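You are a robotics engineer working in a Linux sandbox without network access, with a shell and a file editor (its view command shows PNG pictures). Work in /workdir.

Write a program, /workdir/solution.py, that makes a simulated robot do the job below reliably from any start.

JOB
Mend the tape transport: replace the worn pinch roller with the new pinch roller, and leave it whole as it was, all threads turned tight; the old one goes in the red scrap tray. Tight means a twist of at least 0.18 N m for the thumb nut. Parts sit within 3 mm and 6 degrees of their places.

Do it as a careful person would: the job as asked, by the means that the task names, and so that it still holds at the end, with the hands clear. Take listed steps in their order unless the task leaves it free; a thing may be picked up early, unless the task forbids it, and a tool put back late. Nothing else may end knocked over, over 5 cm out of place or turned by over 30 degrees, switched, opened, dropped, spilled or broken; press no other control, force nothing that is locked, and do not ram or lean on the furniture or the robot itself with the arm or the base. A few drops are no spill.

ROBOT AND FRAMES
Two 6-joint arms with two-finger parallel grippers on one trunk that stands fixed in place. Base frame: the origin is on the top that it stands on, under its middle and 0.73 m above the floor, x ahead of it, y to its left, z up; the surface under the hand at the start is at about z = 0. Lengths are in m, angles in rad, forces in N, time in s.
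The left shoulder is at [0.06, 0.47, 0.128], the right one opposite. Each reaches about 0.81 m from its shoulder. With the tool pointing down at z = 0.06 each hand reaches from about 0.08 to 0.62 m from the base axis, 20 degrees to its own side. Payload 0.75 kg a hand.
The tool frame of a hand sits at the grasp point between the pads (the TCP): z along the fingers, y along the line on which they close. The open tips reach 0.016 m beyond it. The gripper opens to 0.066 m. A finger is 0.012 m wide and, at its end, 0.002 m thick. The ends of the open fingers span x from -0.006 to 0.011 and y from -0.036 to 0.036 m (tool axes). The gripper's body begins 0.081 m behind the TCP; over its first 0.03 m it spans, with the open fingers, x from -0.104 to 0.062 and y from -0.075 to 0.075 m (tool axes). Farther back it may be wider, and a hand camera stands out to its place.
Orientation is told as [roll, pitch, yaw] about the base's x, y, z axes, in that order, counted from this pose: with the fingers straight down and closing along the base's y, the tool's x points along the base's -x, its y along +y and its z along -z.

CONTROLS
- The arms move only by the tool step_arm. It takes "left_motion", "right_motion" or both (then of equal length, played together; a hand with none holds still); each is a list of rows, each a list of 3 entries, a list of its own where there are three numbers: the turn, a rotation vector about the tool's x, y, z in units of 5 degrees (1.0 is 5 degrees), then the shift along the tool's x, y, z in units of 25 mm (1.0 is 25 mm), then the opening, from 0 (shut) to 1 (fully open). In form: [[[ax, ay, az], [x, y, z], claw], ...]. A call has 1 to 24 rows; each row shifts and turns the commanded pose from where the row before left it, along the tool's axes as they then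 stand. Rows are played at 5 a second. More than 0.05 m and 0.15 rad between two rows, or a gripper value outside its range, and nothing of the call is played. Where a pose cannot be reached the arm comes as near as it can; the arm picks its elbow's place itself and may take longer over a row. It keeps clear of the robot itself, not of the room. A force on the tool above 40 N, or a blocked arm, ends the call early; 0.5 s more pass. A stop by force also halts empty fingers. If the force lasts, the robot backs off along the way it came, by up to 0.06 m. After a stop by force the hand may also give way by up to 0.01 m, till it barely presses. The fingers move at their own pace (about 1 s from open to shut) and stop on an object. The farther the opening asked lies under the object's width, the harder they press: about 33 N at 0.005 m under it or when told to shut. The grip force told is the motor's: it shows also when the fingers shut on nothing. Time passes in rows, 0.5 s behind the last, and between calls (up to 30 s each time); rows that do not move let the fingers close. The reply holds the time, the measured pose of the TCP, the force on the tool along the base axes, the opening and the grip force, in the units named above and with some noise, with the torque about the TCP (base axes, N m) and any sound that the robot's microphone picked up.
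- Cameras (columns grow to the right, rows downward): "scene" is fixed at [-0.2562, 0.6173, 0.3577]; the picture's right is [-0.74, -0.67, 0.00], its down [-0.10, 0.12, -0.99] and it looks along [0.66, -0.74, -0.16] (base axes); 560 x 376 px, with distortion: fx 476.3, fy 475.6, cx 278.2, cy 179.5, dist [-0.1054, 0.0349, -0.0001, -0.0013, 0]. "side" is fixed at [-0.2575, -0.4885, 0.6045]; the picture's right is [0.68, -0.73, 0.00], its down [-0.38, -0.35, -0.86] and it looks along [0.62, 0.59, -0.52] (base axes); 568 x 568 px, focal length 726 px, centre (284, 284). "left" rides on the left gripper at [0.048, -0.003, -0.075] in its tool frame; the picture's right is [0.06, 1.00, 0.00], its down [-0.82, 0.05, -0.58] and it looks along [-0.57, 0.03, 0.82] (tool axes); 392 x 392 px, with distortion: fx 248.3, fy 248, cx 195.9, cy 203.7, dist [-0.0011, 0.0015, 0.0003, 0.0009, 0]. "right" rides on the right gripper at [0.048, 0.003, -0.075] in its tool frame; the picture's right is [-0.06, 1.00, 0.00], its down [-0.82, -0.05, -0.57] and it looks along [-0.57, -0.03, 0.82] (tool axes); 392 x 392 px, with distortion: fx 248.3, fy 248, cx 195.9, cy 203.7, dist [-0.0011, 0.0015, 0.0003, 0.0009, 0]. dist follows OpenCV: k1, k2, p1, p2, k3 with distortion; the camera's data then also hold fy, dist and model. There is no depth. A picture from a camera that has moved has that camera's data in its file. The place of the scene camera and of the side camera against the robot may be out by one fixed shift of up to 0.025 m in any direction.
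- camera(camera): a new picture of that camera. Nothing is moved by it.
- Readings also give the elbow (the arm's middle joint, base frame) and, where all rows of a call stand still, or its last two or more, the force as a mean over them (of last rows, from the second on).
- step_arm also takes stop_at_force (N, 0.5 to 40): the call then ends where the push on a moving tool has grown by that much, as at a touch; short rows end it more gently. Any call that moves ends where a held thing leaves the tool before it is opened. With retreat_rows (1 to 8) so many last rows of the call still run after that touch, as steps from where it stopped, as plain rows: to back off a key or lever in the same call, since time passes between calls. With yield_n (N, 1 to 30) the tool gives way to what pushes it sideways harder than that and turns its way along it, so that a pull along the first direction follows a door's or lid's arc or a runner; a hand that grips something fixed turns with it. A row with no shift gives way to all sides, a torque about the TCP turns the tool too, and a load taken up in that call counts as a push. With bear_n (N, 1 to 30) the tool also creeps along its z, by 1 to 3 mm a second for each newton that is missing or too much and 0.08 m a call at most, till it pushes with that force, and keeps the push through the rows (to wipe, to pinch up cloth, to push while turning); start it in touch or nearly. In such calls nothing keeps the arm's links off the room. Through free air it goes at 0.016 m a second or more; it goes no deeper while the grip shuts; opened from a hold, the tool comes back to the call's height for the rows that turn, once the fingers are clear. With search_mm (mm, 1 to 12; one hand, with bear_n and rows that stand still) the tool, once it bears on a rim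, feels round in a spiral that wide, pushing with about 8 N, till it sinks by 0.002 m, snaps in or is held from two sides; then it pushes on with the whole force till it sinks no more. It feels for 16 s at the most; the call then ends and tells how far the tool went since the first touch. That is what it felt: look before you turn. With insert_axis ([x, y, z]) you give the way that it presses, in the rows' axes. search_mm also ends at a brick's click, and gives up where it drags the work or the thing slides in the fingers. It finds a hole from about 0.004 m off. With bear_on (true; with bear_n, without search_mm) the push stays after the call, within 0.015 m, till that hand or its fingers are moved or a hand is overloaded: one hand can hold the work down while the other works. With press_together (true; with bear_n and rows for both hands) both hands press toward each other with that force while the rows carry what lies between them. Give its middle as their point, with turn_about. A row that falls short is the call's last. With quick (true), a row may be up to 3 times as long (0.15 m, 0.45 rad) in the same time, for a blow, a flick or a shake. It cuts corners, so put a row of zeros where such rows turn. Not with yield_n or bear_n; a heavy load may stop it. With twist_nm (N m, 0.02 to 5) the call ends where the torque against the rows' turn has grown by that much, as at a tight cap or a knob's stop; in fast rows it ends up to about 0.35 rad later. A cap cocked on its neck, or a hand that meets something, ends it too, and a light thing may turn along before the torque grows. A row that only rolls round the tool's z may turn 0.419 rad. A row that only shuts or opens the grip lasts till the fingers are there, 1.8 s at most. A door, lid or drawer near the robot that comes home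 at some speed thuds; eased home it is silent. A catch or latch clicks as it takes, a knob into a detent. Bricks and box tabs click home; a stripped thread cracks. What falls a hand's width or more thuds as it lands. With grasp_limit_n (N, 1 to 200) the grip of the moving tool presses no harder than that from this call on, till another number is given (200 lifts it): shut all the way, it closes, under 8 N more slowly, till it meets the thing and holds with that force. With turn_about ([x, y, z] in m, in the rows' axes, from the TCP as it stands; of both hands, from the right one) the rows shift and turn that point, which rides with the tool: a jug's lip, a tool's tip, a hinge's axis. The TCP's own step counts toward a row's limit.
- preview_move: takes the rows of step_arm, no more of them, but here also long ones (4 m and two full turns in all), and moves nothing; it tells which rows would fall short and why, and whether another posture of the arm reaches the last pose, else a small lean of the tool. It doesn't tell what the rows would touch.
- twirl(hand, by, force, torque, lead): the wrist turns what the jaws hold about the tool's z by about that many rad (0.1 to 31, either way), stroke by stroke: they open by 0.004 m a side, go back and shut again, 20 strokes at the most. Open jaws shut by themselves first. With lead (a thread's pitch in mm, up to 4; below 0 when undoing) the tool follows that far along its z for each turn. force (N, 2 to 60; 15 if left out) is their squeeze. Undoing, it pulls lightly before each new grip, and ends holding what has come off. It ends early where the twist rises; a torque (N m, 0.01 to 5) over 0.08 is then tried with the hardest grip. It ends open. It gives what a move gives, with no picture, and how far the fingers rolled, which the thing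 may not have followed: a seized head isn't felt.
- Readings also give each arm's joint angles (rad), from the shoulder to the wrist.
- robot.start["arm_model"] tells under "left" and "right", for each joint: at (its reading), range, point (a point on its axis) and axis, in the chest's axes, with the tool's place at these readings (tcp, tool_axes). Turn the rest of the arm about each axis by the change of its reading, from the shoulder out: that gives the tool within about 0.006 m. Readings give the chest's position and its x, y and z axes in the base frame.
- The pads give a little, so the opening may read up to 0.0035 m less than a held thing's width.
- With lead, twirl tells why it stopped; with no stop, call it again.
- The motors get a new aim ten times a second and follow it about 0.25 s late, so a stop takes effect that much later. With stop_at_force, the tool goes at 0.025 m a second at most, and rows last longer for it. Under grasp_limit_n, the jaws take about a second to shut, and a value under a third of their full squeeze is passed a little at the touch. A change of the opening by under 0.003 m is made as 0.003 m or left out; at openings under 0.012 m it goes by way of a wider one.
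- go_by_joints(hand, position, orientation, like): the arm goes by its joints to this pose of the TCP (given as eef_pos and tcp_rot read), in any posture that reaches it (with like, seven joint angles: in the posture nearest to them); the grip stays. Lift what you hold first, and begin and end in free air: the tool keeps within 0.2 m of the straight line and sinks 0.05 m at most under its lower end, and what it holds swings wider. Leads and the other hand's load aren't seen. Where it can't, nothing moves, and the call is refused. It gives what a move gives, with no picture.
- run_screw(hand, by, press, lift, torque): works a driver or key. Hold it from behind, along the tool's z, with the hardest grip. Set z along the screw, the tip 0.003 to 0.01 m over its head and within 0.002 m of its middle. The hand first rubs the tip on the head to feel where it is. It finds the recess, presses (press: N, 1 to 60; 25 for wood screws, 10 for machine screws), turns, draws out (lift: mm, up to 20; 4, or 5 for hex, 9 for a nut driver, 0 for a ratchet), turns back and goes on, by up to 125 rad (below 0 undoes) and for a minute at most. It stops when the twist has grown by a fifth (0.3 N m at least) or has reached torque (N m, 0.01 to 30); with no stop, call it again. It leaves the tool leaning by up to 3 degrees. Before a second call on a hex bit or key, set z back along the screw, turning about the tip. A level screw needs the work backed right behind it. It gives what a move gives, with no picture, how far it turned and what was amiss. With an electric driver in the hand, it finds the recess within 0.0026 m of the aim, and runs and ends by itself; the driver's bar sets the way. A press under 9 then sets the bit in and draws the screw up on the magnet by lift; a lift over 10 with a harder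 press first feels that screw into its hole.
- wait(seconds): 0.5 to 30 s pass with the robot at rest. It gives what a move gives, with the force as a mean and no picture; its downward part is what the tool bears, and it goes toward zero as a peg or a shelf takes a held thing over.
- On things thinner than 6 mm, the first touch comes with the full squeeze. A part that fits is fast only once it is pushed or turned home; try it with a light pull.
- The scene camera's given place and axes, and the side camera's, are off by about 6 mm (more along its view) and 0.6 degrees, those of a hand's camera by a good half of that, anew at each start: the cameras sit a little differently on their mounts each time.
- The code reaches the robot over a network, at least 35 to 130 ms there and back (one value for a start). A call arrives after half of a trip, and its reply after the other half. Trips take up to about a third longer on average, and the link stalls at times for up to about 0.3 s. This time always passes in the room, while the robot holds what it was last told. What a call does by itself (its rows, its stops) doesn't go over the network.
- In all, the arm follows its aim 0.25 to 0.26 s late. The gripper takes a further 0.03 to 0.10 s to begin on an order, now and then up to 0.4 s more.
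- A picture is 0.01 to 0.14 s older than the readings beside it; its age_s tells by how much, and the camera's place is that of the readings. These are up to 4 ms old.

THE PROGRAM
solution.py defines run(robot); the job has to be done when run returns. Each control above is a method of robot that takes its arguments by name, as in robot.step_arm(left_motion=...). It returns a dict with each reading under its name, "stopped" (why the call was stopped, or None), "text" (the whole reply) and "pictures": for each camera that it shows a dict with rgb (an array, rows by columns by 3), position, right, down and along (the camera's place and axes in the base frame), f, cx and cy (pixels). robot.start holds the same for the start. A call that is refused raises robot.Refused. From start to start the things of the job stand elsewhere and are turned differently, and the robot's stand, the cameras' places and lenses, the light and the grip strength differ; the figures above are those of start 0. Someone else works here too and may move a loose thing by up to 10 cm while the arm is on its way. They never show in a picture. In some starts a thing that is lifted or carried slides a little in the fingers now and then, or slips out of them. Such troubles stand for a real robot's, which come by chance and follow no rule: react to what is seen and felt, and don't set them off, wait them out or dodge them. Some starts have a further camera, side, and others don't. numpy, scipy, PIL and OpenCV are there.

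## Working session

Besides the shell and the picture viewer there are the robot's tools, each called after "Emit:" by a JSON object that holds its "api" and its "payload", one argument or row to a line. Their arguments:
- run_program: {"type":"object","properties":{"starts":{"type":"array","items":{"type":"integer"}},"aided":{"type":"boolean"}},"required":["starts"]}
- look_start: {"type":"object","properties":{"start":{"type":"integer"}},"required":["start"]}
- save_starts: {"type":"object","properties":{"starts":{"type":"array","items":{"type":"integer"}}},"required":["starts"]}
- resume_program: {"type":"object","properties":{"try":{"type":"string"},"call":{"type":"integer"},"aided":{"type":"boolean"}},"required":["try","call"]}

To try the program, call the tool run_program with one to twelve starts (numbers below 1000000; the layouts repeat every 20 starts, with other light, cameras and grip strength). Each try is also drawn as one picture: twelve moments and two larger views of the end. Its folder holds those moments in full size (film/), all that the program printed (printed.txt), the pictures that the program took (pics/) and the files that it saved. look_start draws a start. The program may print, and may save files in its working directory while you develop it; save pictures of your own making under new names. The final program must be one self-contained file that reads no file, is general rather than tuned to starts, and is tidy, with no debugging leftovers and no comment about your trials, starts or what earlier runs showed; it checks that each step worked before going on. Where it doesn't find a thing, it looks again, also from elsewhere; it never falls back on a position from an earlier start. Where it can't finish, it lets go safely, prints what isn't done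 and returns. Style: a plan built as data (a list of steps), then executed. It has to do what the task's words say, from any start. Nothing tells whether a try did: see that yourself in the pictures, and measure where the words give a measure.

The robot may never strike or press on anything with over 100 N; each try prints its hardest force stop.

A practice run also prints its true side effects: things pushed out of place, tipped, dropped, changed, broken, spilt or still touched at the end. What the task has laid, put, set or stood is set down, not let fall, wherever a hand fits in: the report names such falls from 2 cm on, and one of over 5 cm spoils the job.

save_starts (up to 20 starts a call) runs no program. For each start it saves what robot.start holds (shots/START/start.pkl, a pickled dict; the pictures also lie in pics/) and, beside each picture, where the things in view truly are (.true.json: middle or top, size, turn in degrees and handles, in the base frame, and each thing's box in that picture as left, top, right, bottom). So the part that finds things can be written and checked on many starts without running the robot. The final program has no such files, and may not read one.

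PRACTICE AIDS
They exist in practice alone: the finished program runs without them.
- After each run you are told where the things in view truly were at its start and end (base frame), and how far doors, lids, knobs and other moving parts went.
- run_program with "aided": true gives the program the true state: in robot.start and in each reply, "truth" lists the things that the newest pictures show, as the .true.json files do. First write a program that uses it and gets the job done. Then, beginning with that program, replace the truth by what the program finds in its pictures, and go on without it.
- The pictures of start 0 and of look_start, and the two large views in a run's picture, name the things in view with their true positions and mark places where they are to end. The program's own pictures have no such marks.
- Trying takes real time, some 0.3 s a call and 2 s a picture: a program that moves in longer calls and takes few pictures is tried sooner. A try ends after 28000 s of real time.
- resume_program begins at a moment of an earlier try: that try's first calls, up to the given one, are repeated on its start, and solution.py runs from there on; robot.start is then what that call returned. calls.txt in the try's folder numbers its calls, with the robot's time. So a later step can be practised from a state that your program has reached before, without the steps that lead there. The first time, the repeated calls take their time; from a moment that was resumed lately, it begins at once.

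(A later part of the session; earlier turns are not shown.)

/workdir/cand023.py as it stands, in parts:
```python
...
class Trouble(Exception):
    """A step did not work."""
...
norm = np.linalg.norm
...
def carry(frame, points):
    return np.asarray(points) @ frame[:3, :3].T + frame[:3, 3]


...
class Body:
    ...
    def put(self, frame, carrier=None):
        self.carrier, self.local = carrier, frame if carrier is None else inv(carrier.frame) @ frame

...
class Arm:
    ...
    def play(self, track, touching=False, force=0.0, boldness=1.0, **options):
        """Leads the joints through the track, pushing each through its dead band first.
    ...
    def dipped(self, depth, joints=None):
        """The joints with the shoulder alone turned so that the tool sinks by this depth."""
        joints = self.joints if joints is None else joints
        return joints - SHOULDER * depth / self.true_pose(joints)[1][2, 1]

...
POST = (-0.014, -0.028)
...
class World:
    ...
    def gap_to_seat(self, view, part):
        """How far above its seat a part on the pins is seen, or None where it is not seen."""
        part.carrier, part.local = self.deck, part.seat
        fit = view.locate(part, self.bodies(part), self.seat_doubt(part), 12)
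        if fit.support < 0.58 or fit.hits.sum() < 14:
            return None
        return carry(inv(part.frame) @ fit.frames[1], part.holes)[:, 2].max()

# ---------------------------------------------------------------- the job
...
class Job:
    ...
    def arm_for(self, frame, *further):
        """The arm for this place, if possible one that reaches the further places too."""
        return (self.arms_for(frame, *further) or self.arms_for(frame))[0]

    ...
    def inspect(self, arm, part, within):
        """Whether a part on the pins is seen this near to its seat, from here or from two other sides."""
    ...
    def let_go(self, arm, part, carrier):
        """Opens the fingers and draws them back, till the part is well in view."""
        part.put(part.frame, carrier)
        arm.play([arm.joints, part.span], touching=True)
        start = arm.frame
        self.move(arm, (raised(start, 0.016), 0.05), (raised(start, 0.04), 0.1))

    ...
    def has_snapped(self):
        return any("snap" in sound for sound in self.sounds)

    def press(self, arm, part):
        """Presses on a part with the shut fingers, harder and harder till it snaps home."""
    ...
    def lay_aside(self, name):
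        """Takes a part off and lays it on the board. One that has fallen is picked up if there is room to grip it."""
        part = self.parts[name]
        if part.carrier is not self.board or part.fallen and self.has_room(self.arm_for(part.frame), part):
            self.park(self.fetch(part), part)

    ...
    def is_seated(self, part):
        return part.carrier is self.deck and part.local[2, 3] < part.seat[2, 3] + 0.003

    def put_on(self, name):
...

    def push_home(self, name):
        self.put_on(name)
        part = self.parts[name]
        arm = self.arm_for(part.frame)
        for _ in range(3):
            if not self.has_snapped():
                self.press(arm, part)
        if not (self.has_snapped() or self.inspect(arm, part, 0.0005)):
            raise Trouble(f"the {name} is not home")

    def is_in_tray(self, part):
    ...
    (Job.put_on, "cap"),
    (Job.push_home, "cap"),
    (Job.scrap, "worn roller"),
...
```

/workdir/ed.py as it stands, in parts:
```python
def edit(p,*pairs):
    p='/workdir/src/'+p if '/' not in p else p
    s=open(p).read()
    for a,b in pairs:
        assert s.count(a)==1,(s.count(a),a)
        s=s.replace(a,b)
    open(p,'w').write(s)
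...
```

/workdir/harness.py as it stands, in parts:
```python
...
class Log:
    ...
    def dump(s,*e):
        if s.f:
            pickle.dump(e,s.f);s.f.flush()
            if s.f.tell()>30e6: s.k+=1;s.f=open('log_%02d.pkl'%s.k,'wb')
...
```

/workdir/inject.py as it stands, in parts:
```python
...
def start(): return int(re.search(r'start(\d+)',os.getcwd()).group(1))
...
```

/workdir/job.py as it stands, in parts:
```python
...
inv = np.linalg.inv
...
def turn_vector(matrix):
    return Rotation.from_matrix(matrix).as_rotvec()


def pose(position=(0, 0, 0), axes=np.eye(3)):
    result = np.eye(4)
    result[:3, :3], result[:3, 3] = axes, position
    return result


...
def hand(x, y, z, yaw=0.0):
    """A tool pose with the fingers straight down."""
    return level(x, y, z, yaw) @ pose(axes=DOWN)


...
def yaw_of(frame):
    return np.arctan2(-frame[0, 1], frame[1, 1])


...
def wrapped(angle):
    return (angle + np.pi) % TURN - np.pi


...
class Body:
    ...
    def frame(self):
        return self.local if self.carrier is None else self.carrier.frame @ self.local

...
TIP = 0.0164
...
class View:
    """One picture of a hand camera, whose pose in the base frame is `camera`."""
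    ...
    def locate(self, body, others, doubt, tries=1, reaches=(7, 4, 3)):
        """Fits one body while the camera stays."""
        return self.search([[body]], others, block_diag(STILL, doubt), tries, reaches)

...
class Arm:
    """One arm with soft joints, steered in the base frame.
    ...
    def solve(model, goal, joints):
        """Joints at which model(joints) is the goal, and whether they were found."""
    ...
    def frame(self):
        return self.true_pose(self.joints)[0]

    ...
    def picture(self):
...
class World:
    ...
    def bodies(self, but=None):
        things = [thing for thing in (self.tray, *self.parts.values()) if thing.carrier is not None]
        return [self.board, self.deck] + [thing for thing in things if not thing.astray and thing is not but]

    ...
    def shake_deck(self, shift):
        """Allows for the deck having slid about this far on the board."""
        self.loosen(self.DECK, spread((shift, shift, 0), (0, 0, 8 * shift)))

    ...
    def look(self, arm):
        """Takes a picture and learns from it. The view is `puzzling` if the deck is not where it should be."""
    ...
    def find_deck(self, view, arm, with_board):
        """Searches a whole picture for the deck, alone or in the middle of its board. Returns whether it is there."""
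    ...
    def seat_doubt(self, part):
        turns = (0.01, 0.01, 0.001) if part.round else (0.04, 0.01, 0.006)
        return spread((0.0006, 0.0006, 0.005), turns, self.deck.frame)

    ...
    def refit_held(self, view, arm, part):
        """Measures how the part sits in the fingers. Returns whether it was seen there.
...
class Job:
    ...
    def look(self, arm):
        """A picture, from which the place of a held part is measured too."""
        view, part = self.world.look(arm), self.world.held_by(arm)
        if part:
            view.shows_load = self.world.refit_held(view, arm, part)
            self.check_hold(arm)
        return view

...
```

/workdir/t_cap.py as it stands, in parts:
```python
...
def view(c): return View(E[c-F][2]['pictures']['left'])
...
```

```bash
cd /workdir && export OMP_NUM_THREADS=1 && cat > /tmp/m.py <<'E'
import sys;sys.path.insert(0,'/workdir')
import pickle,numpy as np,job
from job import *
np.set_printoptions(precision=4,suppress=True,linewidth=200)
class R: pass
for s in (0,1,2,4,7):
    r=R();r.start=pickle.load(open('shots/%d/start.pkl'%s,'rb'))
    a=Arm(r,'left',[]);print(s,a.told_mount[:3,3],turn_vector(a.told_mount[:3,:3]),a.pivots[0],r.start['pictures']['left']['f'])
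E
python3 /tmp/m.py; ls runs/023_start124/pics | head -20; cat inject.py | head -60; for r in runs/017_start*; do echo $r; sed -n '/=== STEP 14/,/=== STEP 15/p' $r/log.txt | grep -E "held|touch|let_go|gap" | tail -6 | cut -c1-200; done | head -90
```

```text
0 [ 0.0482 -0.0029 -0.0742] [-0.4905 -0.4623  1.4578] [0.0599 0.4701 0.0799] 248.3
1 [ 0.0482 -0.0033 -0.0737] [-0.4899 -0.4606  1.4569] [0.0601 0.4698 0.0801] 248.3
2 [ 0.0473 -0.003  -0.0737] [-0.4903 -0.4603  1.4604] [0.06 0.47 0.08] 248.3
4 [ 0.0484 -0.0034 -0.0734] [-0.4887 -0.462   1.4586] [0.0601 0.4701 0.08  ] 248.3
7 [ 0.0481 -0.0022 -0.0736] [-0.4908 -0.463   1.4574] [0.0601 0.4701 0.0799] 248.3
000_left.json
000_left.png
000_right.json
000_right.png
000_scene.json
000_scene.png
000_side.json
000_side.png
001_left.json
001_left.png
005_right.json
005_right.png
008_right.json
008_right.png
012_left.json
012_left.png
014_left.json
014_left.png
018_right.json
018_right.png
"""practice experiments: lets go of a part after a lift, to try the program's own recovery"""
import os,re,numpy as np,harness as H
from job import *
def drops(plan):
    "plan: {(step,name):(dx,dy,dz,lean)}"
    old=Job.lift
    def lift(self,arm,part,*a):
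        old(self,arm,part,*a);key=(H.STEP,part.name)
        if key in plan:
            dx,dy,dz,lean=plan.pop(key);H.L.say('INJECT drop',part.name,dx,dy,dz,lean)
            self.move(arm,(pose((dx,dy,dz))@arm.frame@pitched(lean),.08))
            arm.play([arm.joints,min(FULL_OPENING,part.width+.008),arm.joints,0.],touching=True)
            if arm.opening>part.width-.004: arm.play([0.],touching=True)
            self.check_hold(arm)
    Job.lift=lift
def grips(series):
    old=Job.take;done=[]
    def take(self,arm,part):
        if part.name=='cap' and not done:
            done.append(1);self.surround(arm,part);yaw=yaw_of(arm.frame)
            for tips,lead,side in series:
                goal=lambda:hand(*(part.frame[:3,3]+(0,0,tips*1e-3+TIP)),yaw)@pose((-lead*1e-3,side*1e-3,0))
                self.steer(arm,goal,.0007,.0006,part);H.L.say('INJECT grip',tips,lead,side,H.mm(inv(arm.frame)@part.frame))
                arm.play([0.,arm.joints,arm.joints],touching=True)
                if abs(arm.opening-part.width)>.002: raise Trouble('ejected')
                self.world.look(arm);arm.play([arm.joints,part.span],touching=True)
        old(self,arm,part)
    Job.take=take
def start(): return int(re.search(r'start(\d+)',os.getcwd()).group(1))
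def r015(J,L):
    s=start()
    D={21:{(13,'cap'):(-.01,0,.05,.6),(17,'right spacer'):(0,0,.05,.6),(22,'left nut'):(0,0,.07,.6)},
       22:{(12,'new roller'):(0,0,.05,.6),(16,'shield'):(0,0,.04,0),(19,'cover'):(0,0,.04,0),(20,'right nut'):(0,0,.05,-.7)},
       23:{(3,'left nut'):(.006,.005,.02,0),(8,'left spacer'):(-.008,0,.01,0),(13,'cap'):(-.01,0,.07,-.7)},
       37:{(7,'cover'):(.005,0,.005,0),(10,'shield'):(-.005,0,.005,0),(15,'worn roller'):(0,0,.05,.6)},
       38:{(11,'worn roller'):(-.01,0,.02,0),(22,'left nut'):(0,0,.09,0)},
       31:{(5,'right nut'):(-.03,0,.03,0),(9,'right spacer'):(-.04,0,.02,0),(18,'left spacer'):(0,0,.1,0)}}
    if s in D: drops(D[s])
    if s==26: grips([(t,3,0) for t in(1.5,2.5,3.5,4.5,5.5,6.5,7.5)])
    if s==28: grips([(2.5,3,2),(2.5,3,-3),(2.5,1,0),(2.5,5,0),(2.5,-1,0),(2.5,7,0),(2.5,-3,0),(2.5,9,0)])
def drill(name,count,seed,stop=False,until=1250):
    "lets the part go from a height, again and again, and has the program fetch it"
    J,L=H.J,H.L;part=J.parts[name];rng=np.random.default_rng(seed)
    for k in range(count):
        if L.t>until: break
        todo=[1]
        def redo(self,name):
            arm=self.bring(part,self.deck.frame@part.seat)
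            if todo:
                todo.clear();y=carry(inv(self.board.frame),arm.frame[:3,3])[1]
                x,z,lean=rng.uniform(-.128,-.11),rng.uniform(.06,.16),rng.choice([0,.5,-.6,.65,-.4])
                L.say('INJECT drop',name,'%.3f %.3f %.2f'%(x,z,lean))
                self.move(arm,(hand(*carry(self.board.frame,(x,np.clip(y,-.22,.22),z+TIP)),yaw_of(arm.frame))@pitched(lean),.1))
                arm.play([arm.joints,min(FULL_OPENING,part.width+.008),arm.joints,0.],touching=True)
                if arm.opening>part.width-.004: arm.play([0.],touching=True)
                self.check_hold(arm)
        t=L.t;ok=J.attempt(redo,name);L.say('DRILL',name,k,ok,'%.0f s'%(L.t-t));print('DRILL',name,k,ok,'%.0f s'%(L.t-t))
        if not ok: return 'stop'
    J.attempt(Job.give_up)
    if stop: return 'stop'
runs/017_start61
c453 t661   held cap True sup 0.98/50 local [ 4.1  0.1 21.2] tilt 0.6 at [-14.4 -27.6  77.3] 0.7 open 22.8 (319 63 foot 77 yaw -98 tilt 0)
c458 t666    touch True tool [-10.2 -28.7  90.7] F -1.8 5.1 3.1 open 22.8
c459 t666   held cap True sup 0.94/50 local [ 4.1  0.1 21.1] tilt 0.6 at [-13.8 -28.5  67.5] 0.3 open 22.8 (320 62 foot 67 yaw -98 tilt 1)
c459 t666  let_go L cap tape transport
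c460 t668   touch True tool [-10.8 -28.5  88.1] F 0.6 0.7 1.9 open 35.7
c462 t670   gap cap 0.9 sup 0.94/80 (320 62 foot 66 yaw -98 tilt 0)
runs/017_start62
c397 t596   held cap True sup 0.94/52 local [ 1.8  0.1 17.3] tilt 0.3 at [-15.2 -30.2  77. ] 1.2 open 23.2 (319 10 foot 77 yaw -44 tilt 1)
c400 t600    touch True tool [-11.7 -27.7  84.7] F 1.2 -2.4 4.8 open 23.2
c401 t600   held cap True sup 1.00/52 local [ 1.7  0.1 17.3] tilt 0.3 at [-13.8 -27.5  67.5] 0.2 open 23.2 (321 12 foot 67 yaw -44 tilt 0)
c401 t600  let_go L cap tape transport
c402 t602   touch True tool [-12.  -26.9  83.8] F -7.0 12.5 -1.9 open 36.1
c404 t603   gap cap 1.3 sup 0.97/80 (321 12 foot 66 yaw -45 tilt 0)
runs/017_start63
c372 t544   held cap True sup 0.92/51 local [ 3.   0.2 18.8] tilt 0.5 at [-14.3 -27.1  69.8] 0.5 open 23.0 (320 62 foot 71 yaw -90 tilt 1)
c373 t546    touch True tool [-11.1 -28.2  85.8] F -6.2 8.0 -0.2 open 23.0
c374 t546   held cap True sup 0.88/51 local [ 2.9  0.2 18.7] tilt 0.5 at [-13.7 -27.6  66.8] 0.7 open 23.0 (321 62 foot 68 yaw -90 tilt 1)
c374 t546  let_go L cap tape transport
c375 t547   touch True tool [-11.4 -27.9  84.1] F 2.7 -2.4 3.8 open 36.0
c377 t549   gap cap 1.6 sup 0.89/80 (321 62 foot 66 yaw -92 tilt 0)
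runs/017_start64
c470 t644   held cap True sup 0.94/51 local [ 4.3  0.3 20.7] tilt 0.8 at [-13.6 -28.3  68. ] 0.4 open 22.7 (320 62 foot 68 yaw -101 tilt 1)
c471 t646  touch True tool [ -9.8 -28.3  86.1] F 5.0 -5.2 13.8 open 22.7
c472 t646  held cap True sup 0.94/51 local [ 4.3  0.3 20.6] tilt 0.8 at [-13.5 -28.4  65.4] 0.5 open 22.7 (320 62 foot 66 yaw -101 tilt 1)
c472 t646  let_go L cap tape transport
c473 t647   touch True tool [-10.4 -28.2  85.2] F 2.1 -2.1 3.8 open 35.8
c475 t649   gap cap 1.4 sup 0.90/80 (320 62 foot 66 yaw -102 tilt 0)
runs/017_start65
c334 t496   held cap True sup 0.94/49 local [ 2.9  0.1 19.2] tilt 0.6 at [-13.5 -27.9  68.8] 0.6 open 22.9 (320 163 foot 69 yaw -91 tilt 1)
c335 t498    touch True tool [-11.5 -28.1  86.3] F -1.1 1.9 3.3 open 22.9
c336 t498   held cap True sup 0.94/50 local [ 2.9  0.1 19.1] tilt 0.6 at [-14.1 -27.5  66.9] 0.4 open 22.9 (319 163 foot 67 yaw -91 tilt 0)
c336 t498  let_go L cap tape transport
c337 t499   touch True tool [-11.4 -27.6  85.9] F 0.7 -0.6 2.6 open 35.9
c339 t501   gap cap 1.0 sup 0.93/80 (320 163 foot 66 yaw -91 tilt 0)
runs/017_start67
c398 t588   held cap True sup 0.90/51 local [ 1.9  0.1 18.9] tilt 0.6 at [-13.7 -28.8  70.6] 0.2 open 23.0 (322 61 foot 70 yaw -90 tilt 0)
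c399 t590    touch True tool [-11.8 -28.4  86.4] F 1.3 -2.2 4.7 open 23.0
c400 t590   held cap True sup 0.98/51 local [ 1.8  0.1 18.9] tilt 0.6 at [-13.8 -28.4  67.4] 0.1 open 23.0 (321 61 foot 67 yaw -90 tilt 0)
c400 t590  let_go L cap tape transport
c401 t591   touch True tool [-12.8 -28.1  85.9] F -6.9 12.4 -1.7 open 36.0
c403 t593   gap cap 1.1 sup 0.89/80 (321 61 foot 66 yaw -90 tilt 0)
runs/017_start71
c324 t524   held cap True sup 1.00/51 local [ 3.3  0.3 20.8] tilt 0.6 at [-13.7 -28.6  77.9] 0.7 open 23.0 (321 161 foot 78 yaw -96 tilt 1)
c325 t526    touch True tool [-10.8 -28.   86.3] F -2.1 4.7 2.8 open 23.0
c326 t526   held cap True sup 0.90/51 local [ 3.2  0.3 20.7] tilt 0.6 at [-14.  -27.8  65.5] 0.9 open 23.0 (321 161 foot 66 yaw -97 tilt 1)
c326 t526  let_go L cap tape transport
c327 t528   touch True tool [-10.7 -28.2  86.1] F 0.7 0.5 3.3 open 36.0
c329 t530   gap cap 1.0 sup 0.90/80 (321 161 foot 66 yaw -97 tilt 0)
runs/017_start73
c388 t604   held cap True sup 1.00/50 local [ 3.2  0.2 19.1] tilt 0.7 at [-13.6 -28.8  77. ] 1.0 open 22.7 (321 61 foot 76 yaw -103 tilt 1)
c389 t605    touch True tool [-11.6 -27.8  85.5] F 1.1 -0.9 6.1 open 22.7
c390 t605   held cap True sup 0.96/51 local [ 3.1  0.2 19. ] tilt 0.7 at [-13.9 -27.7  66. ] 0.4 open 22.7 (320 62 foot 66 yaw -104 tilt 1)
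c390 t605  let_go L cap tape transport
c391 t607   touch True tool [-11.4 -27.8  85.1] F -2.9 5.3 2.0 open 35.8
c393 t609   gap cap 0.9 sup 0.90/80 (320 62 foot 66 yaw -103 tilt 0)
runs/017_start76
c386 t641   held cap True sup 0.96/50 local [ 3.3  0.2 18.2] tilt 0.4 at [-12.6 -29.7  80.5] 1.8 open 22.7 (321 61 foot 79 yaw -103 tilt 3)
c399 t653    touch True tool [-11.3 -27.9  84.6] F -4.6 8.4 4.0 open 22.7
c400 t653   held cap True sup 0.92/51 local [ 3.2  0.1 18.1] tilt 0.4 at [-14.4 -27.9  66.6] 0.2 open 22.7 (319 63 foot 66 yaw -102 tilt 2)
c400 t653  let_go L cap tape transport
c401 t654   touch True tool [-11.7 -28.1  84.6] F -1.4 2.4 2.5 open 35.7
c403 t656   gap cap 1.0 sup 0.90/80 (320 63 foot 66 yaw -103 tilt 0)
runs/017_start77
c376 t550   held cap True sup 0.88/52 local [ 3.   0.1 18.2] tilt 0.4 at [-14.8 -28.9  77.7] 0.6 open 23.0 (320 61 foot 78 yaw -90 tilt 1)
c389 t562    touch True tool [-10.8 -28.5  85.8] F -5.0 5.1 0.9 open 23.0
c390 t562   held cap True sup 0.90/52 local [ 2.9  0.1 18.1] tilt 0.4 at [-13.6 -28.   65.4] 0.3 open 23.0 (321 62 foot 66 yaw -91 tilt 0)
c390 t562  let_go L cap tape transport
c391 t563   touch True tool [-10.9 -28.5  83. ] F -3.6 4.8 1.4 open 36.0
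c393 t565   gap cap 1.3 sup 0.84/80 (321 62 foot 66 yaw -91 tilt 0)
runs/017_start78
c374 t569   held cap True sup 0.96/50 local [ 2.5  0.1 18.8] tilt 0.2 at [-13.4 -28.2  70.4] 0.4 open 23.1 (321 13 foot 70 yaw -87 tilt 0)
c375 t571    touch True tool [-10.8 -28.4  85.6] F 1.6 -4.5 14.7 open 23.1
c376 t571   held cap True sup 0.94/50 local [ 2.5  0.1 18.7] tilt 0.2 at [-13.5 -28.2  66.5] 0.1 open 23.1 (320 13 foot 66 yaw -87 tilt 0)
c376 t571  let_go L cap tape transport
c377 t572   touch True tool [-10.7 -28.   80.9] F -5.6 7.9 1.2 open 36.0
c379 t574   gap cap 1.3 sup 0.96/80 (320 13 foot 66 yaw -87 tilt 0)
runs/017_start79
c315 t498   held cap True sup 0.98/50 local [ 1.4  0.3 20.1] tilt 0.5 at [-14.8 -29.2  78.6] 0.5 open 22.9 (320 61 foot 78 yaw -91 tilt 1)
c321 t505    touch True tool [-13.1 -28.1  86.4] F 0.9 2.4 6.0 open 22.9
c322 t505   held cap True sup 0.94/50 local [ 1.4  0.3 20.1] tilt 0.5 at [-14.6 -28.1  66.1] 0.8 open 22.9 (320 62 foot 66 yaw -90 tilt 1)
c322 t505  let_go L cap tape transport
c323 t506   touch True tool [-13.6 -28.8  85.9] F -1.6 4.4 1.6 open 35.9
c325 t508   gap cap 0.7 sup 0.96/80 (321 62 foot 66 yaw -91 tilt 0)
```

Emit:
{"api": "save_starts", "payload": {
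  "starts": [124]
}}

```text
shots/124: start.pkl, pics/000_scene.true.json, pics/000_right.true.json, pics/000_left.true.json, pics/000_side.true.json
```

```bash
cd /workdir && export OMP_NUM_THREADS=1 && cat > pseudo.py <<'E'
"""rebuilds the program's beliefs from the pictures of a pure run (which logs no readings)"""
import sys,glob,os,json,pickle,cv2,numpy as np
sys.path.insert(0,'/workdir')
import job
from job import *
def pictures(run):
    C=[l.split() for l in open('/workdir/runs/%s/calls.txt'%run) if l[0].isdigit()];C=[c for c in C if c[3]=='camera']
    P=[p for p in sorted(glob.glob('/workdir/runs/%s/pics/*.png'%run),key=lambda p:int(os.path.basename(p).split('_')[0])) if not os.path.basename(p).startswith('000')]
    return [(int(c[0]),float(c[1]),p[:-4].split('_')[-1],p) for c,p in zip(C,P)]
def load(p):
    d=json.load(open(p[:-3]+'json'));d['rgb']=cv2.imread(p)[:,:,::-1].copy();return d
class Still:
    class Refused(Exception): pass
    def __init__(s,start): s.start=start
    def camera(s,camera): return {'pictures':{camera:load(s.path)}}
def aim(J,R,entry,opening):
    arm=J.arms[entry[2]];R.path=entry[3];arm.opening=opening
    goal=View(load(R.path)).camera@inv(arm.told_mount);best=None
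    for w in (0,2,-2):
        q,ok=arm.solve(arm.forward,goal,np.r_[arm.joints[:3],0,1.7,w])
        if ok and abs(wrapped(q[3]))<1.2: best=q;break
    best[5]=wrapped(best[5]);arm.joints=best
    return arm
def begin(run,start):
    R=Still(pickle.load(open('/workdir/shots/%s/start.pkl'%start,'rb')));J=Job(R);P=pictures(run)
    for k,e in enumerate(P):
        arm=aim(J,R,e,0.0659)
        if J.world.find_deck(arm.picture(),arm,True): break
    for e in P[k+1:k+6]: J.world.look(aim(J,R,e,0.0659))
    return R,J,P
def strip(J):
    for p in J.parts.values(): p.carrier=None;p.untouched=False
E
cat > /tmp/b.py <<'E'
from pseudo import *
np.set_printoptions(precision=1,suppress=True,linewidth=200)
R,J,P=begin('023_start124',124);W=J.world
print(J.deck.frame[:3,3]*1e3,[a.acquainted for a in J.arms.values()])
strip(J);cap,rol=J.parts['cap'],J.parts['new roller'];J.world.shake_deck(.003)
for e in P:
    if 555<e[1]<635:
        t=e[1];op=.0325 if t<562 else .0455 if t<567 else .036 if t<577 else .023 if t<600 else .036 if t<603 else 0 if t<610 else .04
        arm=aim(J,R,e,op);rol.carrier,rol.local=J.deck,rol.seat
        if 577<t<600 and cap.carrier is not arm: cap.carrier,cap.local=arm,inv(hand(0,0,cap.tips+TIP)@pose((-.003,0,0)))
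        if t>600: cap.carrier,cap.local=J.deck,cap.seat
        v=W.look(arm);s=''
        if cap.carrier is arm: s='held %s %s at %s'%(W.refit_held(v,arm,cap),cap.local[:3,3]*1e3,(inv(J.deck.frame)@cap.frame)[:3,3]*1e3)
        f=v.locate(rol,W.bodies(rol),W.seat_doubt(rol),12)
        print(e[:3],'puz',v.puzzling,'tool',(inv(J.deck.frame)@arm.frame)[:3,3]*1e3,'yaw %.0f'%np.degrees(yaw_of(arm.frame)),'roller %.2f/%d'%(f.support,len(f.hits)),(inv(rol.frame)@f.frames[1])[:3,3]*1e3,s)
        if e[0]==389:
            for a in J.arms.values(): a.robot=None
            pickle.dump(J,open('/workdir/data/s124_389.pkl','wb'))
            for a in J.arms.values(): a.robot=R
E
PYTHONPATH=/workdir python3 /tmp/b.py
```

```text
Traceback (most recent call last):
  File "/tmp/b.py", line 1, in <module>
    from pseudo import *
  File "/workdir/pseudo.py", line 2, in <module>
    import sys,glob,os,json,pickle,cv2,numpy as np
ModuleNotFoundError: No module named 'cv2'
```

```bash
cd /workdir && export OMP_NUM_THREADS=1 && mkdir -p data && cp /tmp/b.py t_124.py && python3 t_124.py
```

```text
[336.5  87.8  -0.2] [True, True]
(351, 555.3, 'left') puz False tool [-10.6 -29.5  96.6] yaw -1 roller 0.23/74 [-0.8  1.  -6.6] 
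(357, 561.0, 'left') puz False tool [-11.5 -27.8  80.1] yaw -1 roller 0.99/67 [-0.   0.3 12.3] 
(359, 563.3, 'left') puz False tool [-11.5 -28.6  68.6] yaw -1 roller 0.90/94 [-0.  -0.5  0.9] 
(362, 566.7, 'left') puz False tool [-10.  -28.6 108.3] yaw -1 roller 0.96/94 [ 0.2 -0.5  0.1] 
(364, 571.7, 'left') puz False tool [-128.4  -90.6   98.5] yaw -0 roller 0.87/39 [ 0.  -0.2 -0.1] 
(366, 573.4, 'left') puz False tool [-120.9  -88.3   60.1] yaw -1 roller 0.96/26 [ 0.1 -0.1 -0.2] 
(371, 578.0, 'left') puz False tool [-123.1  -88.9   43.8] yaw -1 roller 0.00/0 [-0.  0.  0.] held True [ 3.1 -0.2 18.9] at [-126.2  -89.1   24.9]
(374, 581.8, 'left') puz False tool [-122.7  -90.    70.1] yaw -0 roller 0.00/0 [ 0. -0. -0.] held True [ 3.2  0.  18.9] at [-125.9  -89.9   51.2]
(376, 587.2, 'left') puz False tool [-11.2 -26.5 107.1] yaw -1 roller 0.98/62 [ 0.3 -0.5 -0.8] held True [ 3.2  0.  18.9] at [-14.4 -26.5  88.2]
(378, 589.3, 'left') puz False tool [-12.  -28.1  96. ] yaw -1 roller 0.94/49 [ 0.3 -0.4 -0.4] held True [ 3.2  0.  18.9] at [-15.1 -28.2  77.1]
(389, 599.5, 'left') puz False tool [-10.4 -28.2  84.6] yaw -1 roller 0.96/45 [ 0.2 -0.5  0.5] held True [ 3.2  0.1 18.9] at [-13.6 -28.1  65.7]
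(392, 602.7, 'left') puz False tool [-10.9 -26.7 120.1] yaw -1 roller 0.46/39 [-1.2  0.8 -6.6] 
(394, 604.3, 'left') puz False tool [-10.5 -28.4 118.5] yaw -1 roller 0.41/44 [ 0.4 -0.5 -3.7] 
(399, 608.5, 'left') puz False tool [-10.2 -28.3 107.9] yaw -1 roller 0.40/42 [ 0.5 -0.2 -4.1] 
(407, 627.3, 'right') puz False tool [-125.   -91.2   85.2] yaw 0 roller 0.32/19 [-0.   0.  -0.9] 
(409, 629.0, 'right') puz False tool [-122.   -91.5   51.5] yaw -1 roller 0.00/0 [-0.  0.  0.] 
(413, 632.9, 'right') puz False tool [-123.3  -86.8   28.5] yaw -1 roller 0.00/0 [0. 0. 0.] 
```

```bash
cd /workdir && export OMP_NUM_THREADS=1 && cat > t_under.py <<'E'
"""in a pure run: how far the hand sank on opening at the cap, and how the roller is seen under the cap"""
from pseudo import *
np.set_printoptions(precision=1,suppress=True,linewidth=200)
run=sys.argv[1];R,J,P=begin(run,124);W=J.world;cap,rol=J.parts['cap'],J.parts['new roller']
def at(e):
    arm=aim(J,R,e,.03);return (inv(J.deck.frame)@arm.frame)[:3,3]
T=[at(e) for e in P];near=[norm(t[:2]-POST)<.016 and t[2]<.135 for t in T]
low=[k for k in range(len(P)-1) if near[k] and near[k+1] and .074<T[k][2]<.096 and T[k+1][2]-T[k][2]>.028][-1]
strip(J);J.world.shake_deck(.003);rol.carrier,rol.local=J.deck,rol.seat
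for k in range(low-3,low+1):
    arm=aim(J,R,P[k],.023);cap.carrier,cap.local=arm,inv(hand(0,0,cap.tips+TIP)@pose((-.003,0,0)));W.look(arm)
z0=(inv(J.deck.frame)@arm.frame)[2,3];cap.carrier,cap.local=J.deck,cap.seat
arm=aim(J,R,P[low+1],.036);v=W.look(arm);z1=(inv(J.deck.frame)@arm.frame)[2,3]
f=v.locate(rol,W.bodies(rol),W.seat_doubt(rol),12)
print(run,P[low][:3],'tips over roller %.1f -> %.1f'%((z0-TIP-.0643)*1e3,(z1-.04-TIP-.0643)*1e3),'puz',v.puzzling,'roller %.2f/%d'%(f.support,len(f.hits)),(inv(rol.frame)@f.frames[1])[:3,3]*1e3,flush=True)
E
time (ls runs | grep -E '^(019|021|023)' | xargs -P2 -n1 python3 t_under.py 2>&1 | sort)
grep -h " gap " runs/017_*/log.txt runs/014_*/log.txt runs/015_*/log.txt | sed -E 's/.* gap //' | awk '{for(i=1;i<=NF;i++) if($i=="sup"){print $(i-1), $(i-2), $(i+1)}}' | sort -g | awk '$1!="None"' | head -8
```

```text
                    ~~~~^^^
       ~~^^^
    T=[at(e) for e in P];near=[norm(t[:2]-POST)<.016 and t[2]<.135 for t in T]
    arm=aim(J,R,e,.03);return (inv(J.deck.frame)@arm.frame)[:3,3]
    best[5]=wrapped(best[5]);arm.joints=best
  File "/workdir/pseudo.py", line 22, in aim
  File "/workdir/t_under.py", line 6, in at
  File "/workdir/t_under.py", line 7, in <module>
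019_start100 (360, 541.6, 'left') tips over roller 5.6 -> 6.5 puz False roller 0.97/69 [ 0.3 -0.5 -0.8]
019_start101 (360, 543.1, 'left') tips over roller 6.0 -> 2.4 puz False roller 1.00/69 [ 0.2  0.1 -1. ]
019_start102 (329, 533.2, 'left') tips over roller 3.6 -> -0.5 puz False roller 0.97/69 [ 0.4  0.5 -0.6]
019_start103 (371, 545.2, 'left') tips over roller 3.5 -> 2.7 puz False roller 0.94/69 [-0.  -0.3 -0.8]
019_start104 (471, 648.2, 'left') tips over roller 7.1 -> 7.0 puz False roller 0.97/64 [-1.4 -0.3 -1.2]
019_start105 (333, 511.0, 'left') tips over roller 6.3 -> 8.2 puz False roller 1.00/69 [ 0.5 -0.4 -0.6]
019_start106 (339, 534.5, 'left') tips over roller 4.9 -> 3.8 puz False roller 0.96/69 [ 0.5 -0.6 -0.5]
019_start107 (358, 542.9, 'left') tips over roller 6.0 -> -0.1 puz False roller 0.97/69 [ 0.4 -0.4 -0.9]
019_start108 (366, 538.6, 'left') tips over roller 5.8 -> 5.4 puz False roller 0.96/69 [ 0.2  0.6 -0.5]
019_start109 (365, 553.3, 'left') tips over roller 5.4 -> 2.9 puz False roller 0.97/69 [ 0.4 -0.5 -0.4]
019_start110 (528, 696.8, 'left') tips over roller 5.4 -> 2.7 puz False roller 0.99/69 [ 0.3 -0.6 -1. ]
019_start111 (389, 551.4, 'left') tips over roller 4.4 -> 2.8 puz False roller 0.97/64 [ 0.1 -0.6 -0.8]
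021_start112 (403, 587.2, 'left') tips over roller 6.7 -> 6.4 puz False roller 0.99/69 [ 0.3 -0.3 -1.8]
021_start113 (331, 503.3, 'left') tips over roller 3.0 -> 2.0 puz False roller 0.97/69 [ 0.1 -0.2 -0.6]
021_start114 (391, 570.0, 'left') tips over roller 4.3 -> 2.0 puz False roller 0.97/69 [ 0.2  0.4 -1. ]
021_start115 (377, 594.8, 'left') tips over roller 4.6 -> 5.4 puz False roller 0.97/69 [ 0.7 -0.5 -0.5]
021_start116 (374, 594.5, 'left') tips over roller 3.3 -> 2.1 puz False roller 0.99/69 [ 0.1 -0.4 -0.1]
021_start117 (367, 552.4, 'left') tips over roller 5.7 -> 6.2 puz False roller 0.97/69 [ 0.5 -0.2 -0.6]
021_start118 (359, 563.5, 'left') tips over roller 4.7 -> -0.5 puz False roller 0.99/69 [-0.  -0.3 -0.5]
021_start119 (323, 529.5, 'left') tips over roller 4.0 -> 0.2 puz False roller 1.00/66 [ 0.1  0.2 -1. ]
021_start120 (370, 582.1, 'left') tips over roller 5.8 -> 5.9 puz False roller 0.91/67 [ 0.7 -0.3 -1.7]
021_start121 (370, 563.1, 'left') tips over roller 4.5 -> 3.7 puz False roller 0.97/69 [ 0.4 -0.4 -0.3]
021_start123 (471, 622.5, 'left') tips over roller 5.8 -> 7.0 puz False roller 0.99/69 [ 0.2  0.2 -1.1]
023_start124 (389, 599.5, 'left') tips over roller 3.9 -> -0.6 puz False roller 0.47/40 [-0.9  1.  -7.1]
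023_start125 (387, 585.3, 'left') tips over roller 5.2 -> 4.7 puz False roller 0.96/69 [ 0.7 -0.1 -1.1]
023_start126 (409, 595.2, 'left') tips over roller 5.4 -> 3.4 puz False roller 0.99/69 [ 0.4 -0.5 -0.5]
023_start127 (374, 568.5, 'left') tips over roller 7.1 -> 5.8 puz False roller 0.97/69 [ 0.4 -0.5 -1. ]
023_start128 (363, 567.6, 'left') tips over roller 4.7 -> 5.9 puz False roller 0.97/69 [ 0.4 -0.5 -0.7]
023_start129 (372, 556.9, 'left') tips over roller 5.2 -> 0.1 puz False roller 0.99/69 [ 0.4 -0.4 -0.5]
023_start130 (404, 604.5, 'left') tips over roller 4.3 -> 3.0 puz False roller 1.00/69 [ 0.5 -0.5 -0.5]
023_start131 (348, 533.4, 'left') tips over roller 4.8 -> 4.9 puz False roller 0.97/69 [ 0.6 -0.3 -0.2]
023_start136 (367, 577.0, 'left') tips over roller 6.5 -> 8.3 puz False roller 0.97/69 [ 0.3 -0.7 -0.5]
023_start138 (370, 552.0, 'left') tips over roller 2.5 -> -0.2 puz False roller 0.96/69 [ 0.3 -0.4 -1. ]
023_start139 (394, 560.3, 'left') tips over roller 3.7 -> 0.7 puz False roller 0.99/69 [ 0.3 -0.5 -0.4]
023_start142 (353, 551.2, 'left') tips over roller 4.3 -> 4.8 puz False roller 0.99/69 [ 0.7  0.4 -0.1]
Traceback (most recent call last):
TypeError: 'NoneType' object is not subscriptable
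-1.8 cap 0.76/67
-1.6 cap 0.72/67
-1.3 cap 0.71/80
-1.1 cap 0.72/67
-0.9 cap 0.81/67
-0.8 nut 0.96/69
-0.8 spacer 0.90/49
-0.8 spacer 0.92/50
real	2m11.998s
user	4m4.528s
sys	0m8.596s
```

```bash
cd /workdir && export OMP_NUM_THREADS=1 && cat ed.py && python3 - <<'E'
from ed import *
edit('src/e_job.py',
('''        """Opens the fingers and draws them back, till the part is well in view."""
        part.put(part.frame, carrier)
        arm.play([arm.joints, part.span], touching=True)
''','''        """Stops bearing down, so that the hand cannot sink, opens and draws back till the part is well in view."""
        part.put(part.frame, carrier)
        arm.play([arm.dipped(-0.0005), part.span], touching=True, boldness=0.5)
'''),
('''    def push_home(self, name):
        self.put_on(name)
        part = self.parts[name]
        arm = self.arm_for(part.frame)
        for _ in range(3):
            if not self.has_snapped():
                self.press(arm, part)
        if not (self.has_snapped() or self.inspect(arm, part, 0.0005)):
            raise Trouble(f"the {name} is not home")
''','''    def push_home(self, name, roller_name):
        """Presses the cap till it snaps. Before and after each push the roller has to be seen on the post under it."""
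        cap, roller = self.parts[name], self.parts[roller_name]
        arm, pushes = self.arm_for(self.deck.frame @ cap.seat), 0
        for _ in range(6):
            if not self.is_seated(roller):
                print(f"the {roller_name} has left its post")
                self.lay_aside(name)
                self.put_on(roller_name)
            self.put_on(name)
            if self.inspect(arm, roller, 0.003):
                if self.has_snapped() or pushes >= 3 and self.inspect(arm, cap, 0.0005):
                    return
                self.press(arm, cap)
                pushes += 1
        raise Trouble(f"the {name} is not home")
'''),
('(Job.push_home, "cap"),','(Job.push_home, "cap", "new roller"),'))
edit('src/d_world.py',
('''        if fit.support < 0.58 or fit.hits.sum() < 14:
            return None
        return carry(inv(part.frame) @ fit.frames[1], part.holes)[:, 2].max()
''','''        gap = carry(inv(part.frame) @ fit.frames[1], part.holes)[:, 2].max()
        return gap if fit.support >= 0.58 and fit.hits.sum() >= 14 and gap > -0.004 else None
'''))
E
sh build.sh; diff job.py cand023.py | head -70; sed -n 1,200p sim.py
```

```text
def edit(p,*pairs):
    p='/workdir/src/'+p if '/' not in p else p
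    s=open(p).read()
    for a,b in pairs:
        assert s.count(a)==1,(s.count(a),a)
        s=s.replace(a,b)
    open(p,'w').write(s)
def cut(p,a,b,new):
    p='/workdir/src/'+p;s=open(p).read();i=s.index(a);j=s.index(b,i+1) if b else len(s)
    open(p,'w').write(s[:i]+new+s[j:])
1103,1104c1103,1105
<         gap = carry(inv(part.frame) @ fit.frames[1], part.holes)[:, 2].max()
<         return gap if fit.support >= 0.58 and fit.hits.sum() >= 14 and gap > -0.004 else None
---
>         if fit.support < 0.58 or fit.hits.sum() < 14:
>             return None
>         return carry(inv(part.frame) @ fit.frames[1], part.holes)[:, 2].max()
1446c1447
<         """Stops bearing down, so that the hand cannot sink, opens and draws back till the part is well in view."""
---
>         """Opens the fingers and draws them back, till the part is well in view."""
1448c1449
<         arm.play([arm.dipped(-0.0005), part.span], touching=True, boldness=0.5)
---
>         arm.play([arm.joints, part.span], touching=True)
1774,1789c1775,1783
<     def push_home(self, name, roller_name):
<         """Presses the cap till it snaps. Before and after each push the roller has to be seen on the post under it."""
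<         cap, roller = self.parts[name], self.parts[roller_name]
<         arm, pushes = self.arm_for(self.deck.frame @ cap.seat), 0
<         for _ in range(6):
<             if not self.is_seated(roller):
<                 print(f"the {roller_name} has left its post")
<                 self.lay_aside(name)
<                 self.put_on(roller_name)
<             self.put_on(name)
<             if self.inspect(arm, roller, 0.003):
<                 if self.has_snapped() or pushes >= 3 and self.inspect(arm, cap, 0.0005):
<                     return
<                 self.press(arm, cap)
<                 pushes += 1
<         raise Trouble(f"the {name} is not home")
---
>     def push_home(self, name):
>         self.put_on(name)
>         part = self.parts[name]
>         arm = self.arm_for(part.frame)
>         for _ in range(3):
>             if not self.has_snapped():
>                 self.press(arm, part)
>         if not (self.has_snapped() or self.inspect(arm, part, 0.0005)):
>             raise Trouble(f"the {name} is not home")
1904c1898
<     (Job.push_home, "cap", "new roller"),
---
>     (Job.push_home, "cap"),
"""offline stand-in: kinematic arms, painted pictures, crude contacts. python3 sim.py LAYOUT [first last step]"""
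import pickle,sys,os,json,glob,time,numpy as np
sys.path.insert(0,'/workdir')
import job
from job import *
COL={'board':(200,170,110),'tape transport':(70,72,78)}
def truths(n):
    T={}
    for f in glob.glob('/workdir/shots/%d/pics/*.true.json'%n):
        for t in json.load(open(f))['things']:
            if 'centre' in t:T[t['name']]=t
    return T
class Sim:
    class Refused(Exception): pass
    def __init__(s,n):
        s.start=pickle.load(open('/workdir/shots/%d/start.pkl'%n,'rb'));T=truths(n);rng=s.rng=np.random.default_rng(n)
        s.A={h:Arm(s,h,[]) for h in('left','right')};s.W=W=World(s.A);s.t=0;s.calls=0;s.pics=0
        c=T['tape transport']['centre'];W.board.put(level(c[0],c[1],0));W.deck.put(level(c[0],c[1],0))
        t=T.get('red scrap tray',dict(centre=(.43,c[1]-.265),foot_top_z=[.009],yaw=-90));W.tray.put(level(*t['centre'][:2],t['foot_top_z'][0],np.radians(t['yaw']+90)),W.board)
        t=T['new pinch roller'];W.parts['new roller'].put(level(*t['centre'][:2],.009 if t['foot_top_z'][0]>.005 else 0),W.board)
        for a in s.A.values():
            a.errors[:6]=rng.multivariate_normal(np.zeros(6),a.first_doubt()[:6,:6]*.6);a.cmd=a.told.copy();a.held=None
        s.turns={'left nut':0.,'right nut':0.};s.cap_fast=True;s.r=dict(s.start);s.slips={}
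    def on_pins(s,p,frame):
        l=inv(s.W.deck.frame)@frame
        pins=np.array([p.seat[:2,3]] if p.round else list(STUDS.values()))
        if 'nut' in p.name or 'spacer' in p.name: pins=np.array(list(STUDS.values()))
        h=carry(l,p.holes);d=max(norm(pins-x[:2],axis=1).min() for x in h)
        return d,h[:,2].min()
    def lowest(s,p,frame,was):
        "lowest allowed height of the underside"
        d,z=s.on_pins(p,frame)
        if d<.012:
            inside=was<p.entries[0]-.001
            if d<.0012 or inside:
                if 'nut' in p.name: return .111+min(s.turns[p.name],6.15)*.001
                return p.seat[2,3]+(.0012 if p.name=='cap' and not s.cap_fast else 0)
            return p.entries[0]
        return s.W.floor_under(p,frame[:3,3])-(carry(frame,p.centre)-frame[:3,3])[2]+carry(p.lying(s.quarters(frame)),p.centre)[2]
    def quarters(s,frame): return int(round(np.arccos(np.clip(frame[2,2],-1,1))/(np.pi/2)))
    def row(s,a,cl,k):
        qc,ok=a.solve(a.forward,a.cmd,a.joints);assert ok
        assert abs(qc[5])<3.08,qc
        sag,band=a.slack(qc);q=np.clip(a.joints,qc-sag-band,qc-sag+band);a.tz=.08;p=a.held;stop=None;z0=a.frame[2,3]
        if (q<a.limits[:,0]).any() or (q>a.limits[:,1]).any(): print('LIMIT',a.side,q)
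        f,J=a.true_pose(q);force=(f[2,3]-z0)/(J[2]**2/STIFFNESS).sum()
        if p is not None:
            was=s.on_pins(p,p.frame)[1];d=s.on_pins(p,p.frame)[0];dz=0;z=s.on_pins(p,f@p.local)[1]
            if 'nut' in p.name and d<.003 and was<.1175:
                t=s.turns[p.name];dt=-a.roll_sense*(q[5]-a.joints[5])/TURN
                if t+dt<0:
                    tq=-(t+dt)*TURN*1.95;dt=-tq/2.4/TURN-t;q[5]=a.joints[5]-a.roll_sense*dt*TURN;s.torque[p.name]=max(s.torque.get(p.name,0),tq);a.tz+=tq
                    if tq>k.get('twist_nm',9): stop='the torque grew by the amount asked'
                s.turns[p.name]=min(t+dt,6.15)
                if s.turns[p.name]<6.14: dz=.111+s.turns[p.name]*.001-z;p.local[2,3]-=dz;dz=0
            elif 'roller' in p.name and d<.003 and s.W.parts['cap'].carrier is s.W.deck and s.cap_fast:
                if force>15: s.cap_fast=False;c=s.W.parts['cap'];c.carrier,c.local=p,level(0,0,p.height)
                else: dz=was-z
            if 'nut' in p.name and d<.003 and s.turns[p.name]<6.14 and abs(f[2,3]-z0)>.002:
                p.local=inv(a.frame)@p.frame;p.local[2,3]-=(f[2,3]-z0)*0;dz=z0-f[2,3]
                p.local=inv(a.frame)@pose(carry(s.W.deck.frame,(*p.seat[:2,3],.111+s.turns[p.name]*.001)),p.frame[:3,:3])
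            elif not dz: dz=max(0,s.lowest(p,f@p.local,was)-z)
            side=np.zeros(3)
            if was<p.entries[0]-.001 and d<.003:
                side=(p.frame-a.true_pose(q)[0]@p.local)[:3,3]*(1,1,0)
            if dz or side.any(): q=a.solve(a.true_pose,nudged(a.true_pose(q)[0],np.r_[side+(0,0,dz),0,0,0]),q)[0]
        elif a.opening<.003:
            c=s.W.parts['cap'];tip=carry(inv(c.frame),carry(f,(.004,0,TIP)))
            if norm(tip[:2])<.04 and tip[2]<c.height:
                if -force>15: s.snap=s.snap or not s.cap_fast;s.cap_fast=True;c.local=c.seat;tip=carry(inv(c.frame),carry(f,(.004,0,TIP)))
                q=a.solve(a.true_pose,raised(f,max(0,c.height-tip[2])),q)[0]
        a.joints=q;want=cl*.066
        if a.held is not None and want>a.held.width+.001: s.drop(a)
        if a.held is None and want<a.opening:
            for p in sorted(s.W.parts.values(),key=lambda p:-p.frame[2,3]):
                l=inv(a.frame)@p.frame;c=carry(l,p.centre)
                if p.carrier not in s.A.values() and want<p.width<a.opening+.001 and abs(c[0]-.004)<.01 and abs(c[1])<.006 and -.008-p.centre[2]<c[2]-TIP<p.height-p.centre[2]:
                    l[1,3]-=c[1];p.carrier,p.local,a.held=a,l,p;s.say('took',p.name,(l[:3,3]*1e3).round(1));break
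        a.opening=a.held.width if a.held is not None else want
        if a.held is not None and a.held.name in s.slips and a.held.frame[2,3]<.1 and s.on_pins(a.held,a.held.frame)[0]>s.slips[a.held.name]:
            del s.slips[a.held.name];s.drop(a);a.opening=want;stop='the held thing left the tool'
        pts=carry(a.frame,gripper_points(a.opening))
        for b in s.W.bodies():
            if b is not a.held and b.distance(pts).min()<-.002: s.say('COLLISION',a.side,b.name,round(b.distance(pts).min(),4))
        if a.held is not None:
            pts=carry(a.held.frame,a.held.top_points((1,))*(1,1,0))
            for b in s.W.bodies():
                if b is not a.held and b.distance(pts).min()<-.002: s.say('LOAD COLLISION',a.held.name,b.name,round(b.distance(pts).min(),4))
        return stop
    torque={};last=None;snap=False
    def say(s,*a):
        if a[:3]!=s.last and not(a[0] in('took','left') and 'nut' in a[1] and 0<s.turns[a[1]]<6.14): print('   sim t=%.0f'%s.t,*a,flush=True)
        s.last=a[:3]
    def drop(s,a):
        p=a.held;a.held=None;d,z=s.on_pins(p,p.frame);low=s.lowest(p,p.frame,z);f=p.frame;p.carrier=s.W.board
        s.say('left',p.name,'fall %.1f mm'%((z-low)*1e3),'off pin %.1f'%(d*1e3),f[:3,3].round(3))
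        if d<.012: l=inv(s.W.deck.frame)@f;p.carrier,p.local=s.W.deck,level(*p.seat[:2,3],low,yaw_of(l) if p.round else round(yaw_of(l)/np.pi)*np.pi)
        else:
            n=s.quarters(f) if s.tumble is None else s.tumble;n=0 if n==2 and len(p.shapes)==1 else n;s.tumble=None;c=carry(f,p.centre);yaw=np.arctan2(f[1,2],f[0,2]) if n==1 else yaw_of(f)
            p.put(level(*c[:2],s.W.floor_under(p,c))@p.lying(n,yaw),s.W.board);s.say('lies',p.name,n)
    tumble=None
    def step_arm(s,**k):
        r=dict(s.r);r['stopped']=None;r['text']='';s.calls+=1;s.t+=.6;r['pictures']={}
        for h,a in s.A.items():
            rows=k.get(h+'_motion')
            if not rows: continue
            assert len(rows)<=24
            for tr,sh,cl in rows:
                tr=np.radians(np.array(tr)*5);sh=np.array(sh)*.025;assert 0<=cl<=1
                if norm(sh)>.05 or norm(tr)>(.419 if not sh.any() and not tr[:2].any() else .15): raise s.Refused('row %s %s'%(tr,sh))
                s.t+=.2 if tr.any() or sh.any() or abs(cl*.066-a.opening)<.003 else .7
                a.cmd=a.cmd@pose(sh,turn(tr));r['stopped']=s.row(a,cl,k)
                if r['stopped']: a.cmd=a.forward(a.joints)[0];break
            f=a.forward(a.joints)[0];r[h+'_eef_pos']=f[:3,3];r[h+'_tcp_rot']=Rotation.from_matrix(f[:3,:3]@DOWN).as_euler('xyz')
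            r[h+'_joint angles']=np.insert(a.joints,2,0);r[h+'_gripper_width']=a.opening;r[h+'_torque']=[0,0,round(a.tz+s.rng.normal(0,.045),2)]
            if s.snap: r['text']='heard: a snap';s.snap=False
        r['t']=s.t;s.r=r;return r
    def camera(s,camera):
        a=s.A[camera];p=dict(s.start['pictures'][camera]);c=a.forward(a.joints)[0]@a.mount;s.calls+=1;s.pics+=1;s.t+=.15
        p.update(position=c[:3,3],right=c[:3,0],down=c[:3,1],along=c[:3,2]);v=View(p);v.camera=a.frame@a.mount
        im=np.zeros((784,784,3),np.uint8)+np.uint8((40,80,60));S=[]
        for b in s.W.bodies():
            col=np.array(COL.get(b.name) or np.array(COL['board'])*np.exp((b.tint[0],0,b.tint[1]))*{'cover':1.1,'cap':.8,'shield':.45}.get(b.name,.25 if 'roller' in b.name else .5))
            for i,sh in enumerate(b.shapes):
                if isinstance(sh,Rim): continue
                if isinstance(sh,Disc): an=np.linspace(0,TURN,40);u=np.c_[np.cos(an),np.sin(an)];xy=sh.middle+sh.radius*u;foot=sh.foot
                else:
                    co=np.array([sh.low[:2],(sh.low[0],sh.high[1]),sh.high[:2],(sh.high[0],sh.low[1]),sh.low[:2]]);xy=np.vstack([np.linspace(co[j],co[j+1],30) for j in range(4)]);foot=sh.low[2]
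                P=lambda xy,z:carry(b.frame,np.c_[xy,np.full(len(xy),z)])
                k=1 if i==0 else 1.3 if b is s.W.tray else 2 if b is s.W.deck else .75
                near=sh.top if carry(inv(b.frame),v.camera[:3,3])[2]>foot or b is s.W.deck else foot
                key=P(xy,near)[:,2].mean()-(.02 if b is s.W.deck and i==0 else 0)
                if abs(b.frame[2,2])<.5: key=carry(b.frame,b.centre)[2]-.01*norm(P(xy,near).mean(0)-v.camera[:3,3])
                S.append((key,[(np.vstack([P(xy,foot),P(xy,sh.top)]),col*k*.55),(P(xy,near),col*k)]+[(P(sh.middle+r*u,near),col*(2.2 if col.mean()<60 else .3)) for r in getattr(sh,'rings',())]))
        for _,polys in sorted(S,key=lambda e:e[0]):
            for pts,col in polys:
                q=carry(inv(v.camera),pts);q=q[q[:,2]>.012]
                if len(q)>2: cv2.fillConvexPoly(im,cv2.convexHull(np.round(((v.centre+v.focal*q[:,:2]/q[:,2:])*2+.5)*16).astype(np.int32)),np.clip(col,0,255).tolist(),8,4)
        p['rgb']=np.clip(cv2.resize(im,(392,392),interpolation=cv2.INTER_AREA)+s.rng.normal(0,2,(392,392,3)),0,255).astype(np.uint8);p['dist']=np.zeros(5)
        s.pic=p['rgb'];return {'pictures':{camera:p}}
def nofingers(self,view): self.mount=self.told_mount.copy()
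Arm.find_fingers=nofingers
if __name__=='__main__':
    np.set_printoptions(precision=3,suppress=True,linewidth=200)
    n=int(sys.argv[1]);first=int(sys.argv[2]) if len(sys.argv)>2 else 0
    if first: S,J=pickle.load(open('/tmp/sim%d_%d.pkl'%(n,first),'rb'))
    else: S=Sim(n);J=Job(S)
    for e in sys.argv[3:]: exec(e)
    for i,step in list(enumerate(PLAN))[first:]:
        pickle.dump((S,J),open('/tmp/sim%d_%d.pkl'%(n,i),'wb'));t,c,p,w=S.t,S.calls,S.pics,time.time()
        ok=J.attempt(*step);print(i,step[0].__name__,*step[1:],ok,'t %.0f calls %d pics %d cpu %.0f'%(S.t-t,S.calls-c,S.pics-p,time.time()-w),flush=True)
        if not ok: cv2.imwrite('v/a.png',S.pic[::-1,::-1,::-1]);break
    print(S.t,S.calls,S.pics,S.turns,S.torque,S.cap_fast)
```

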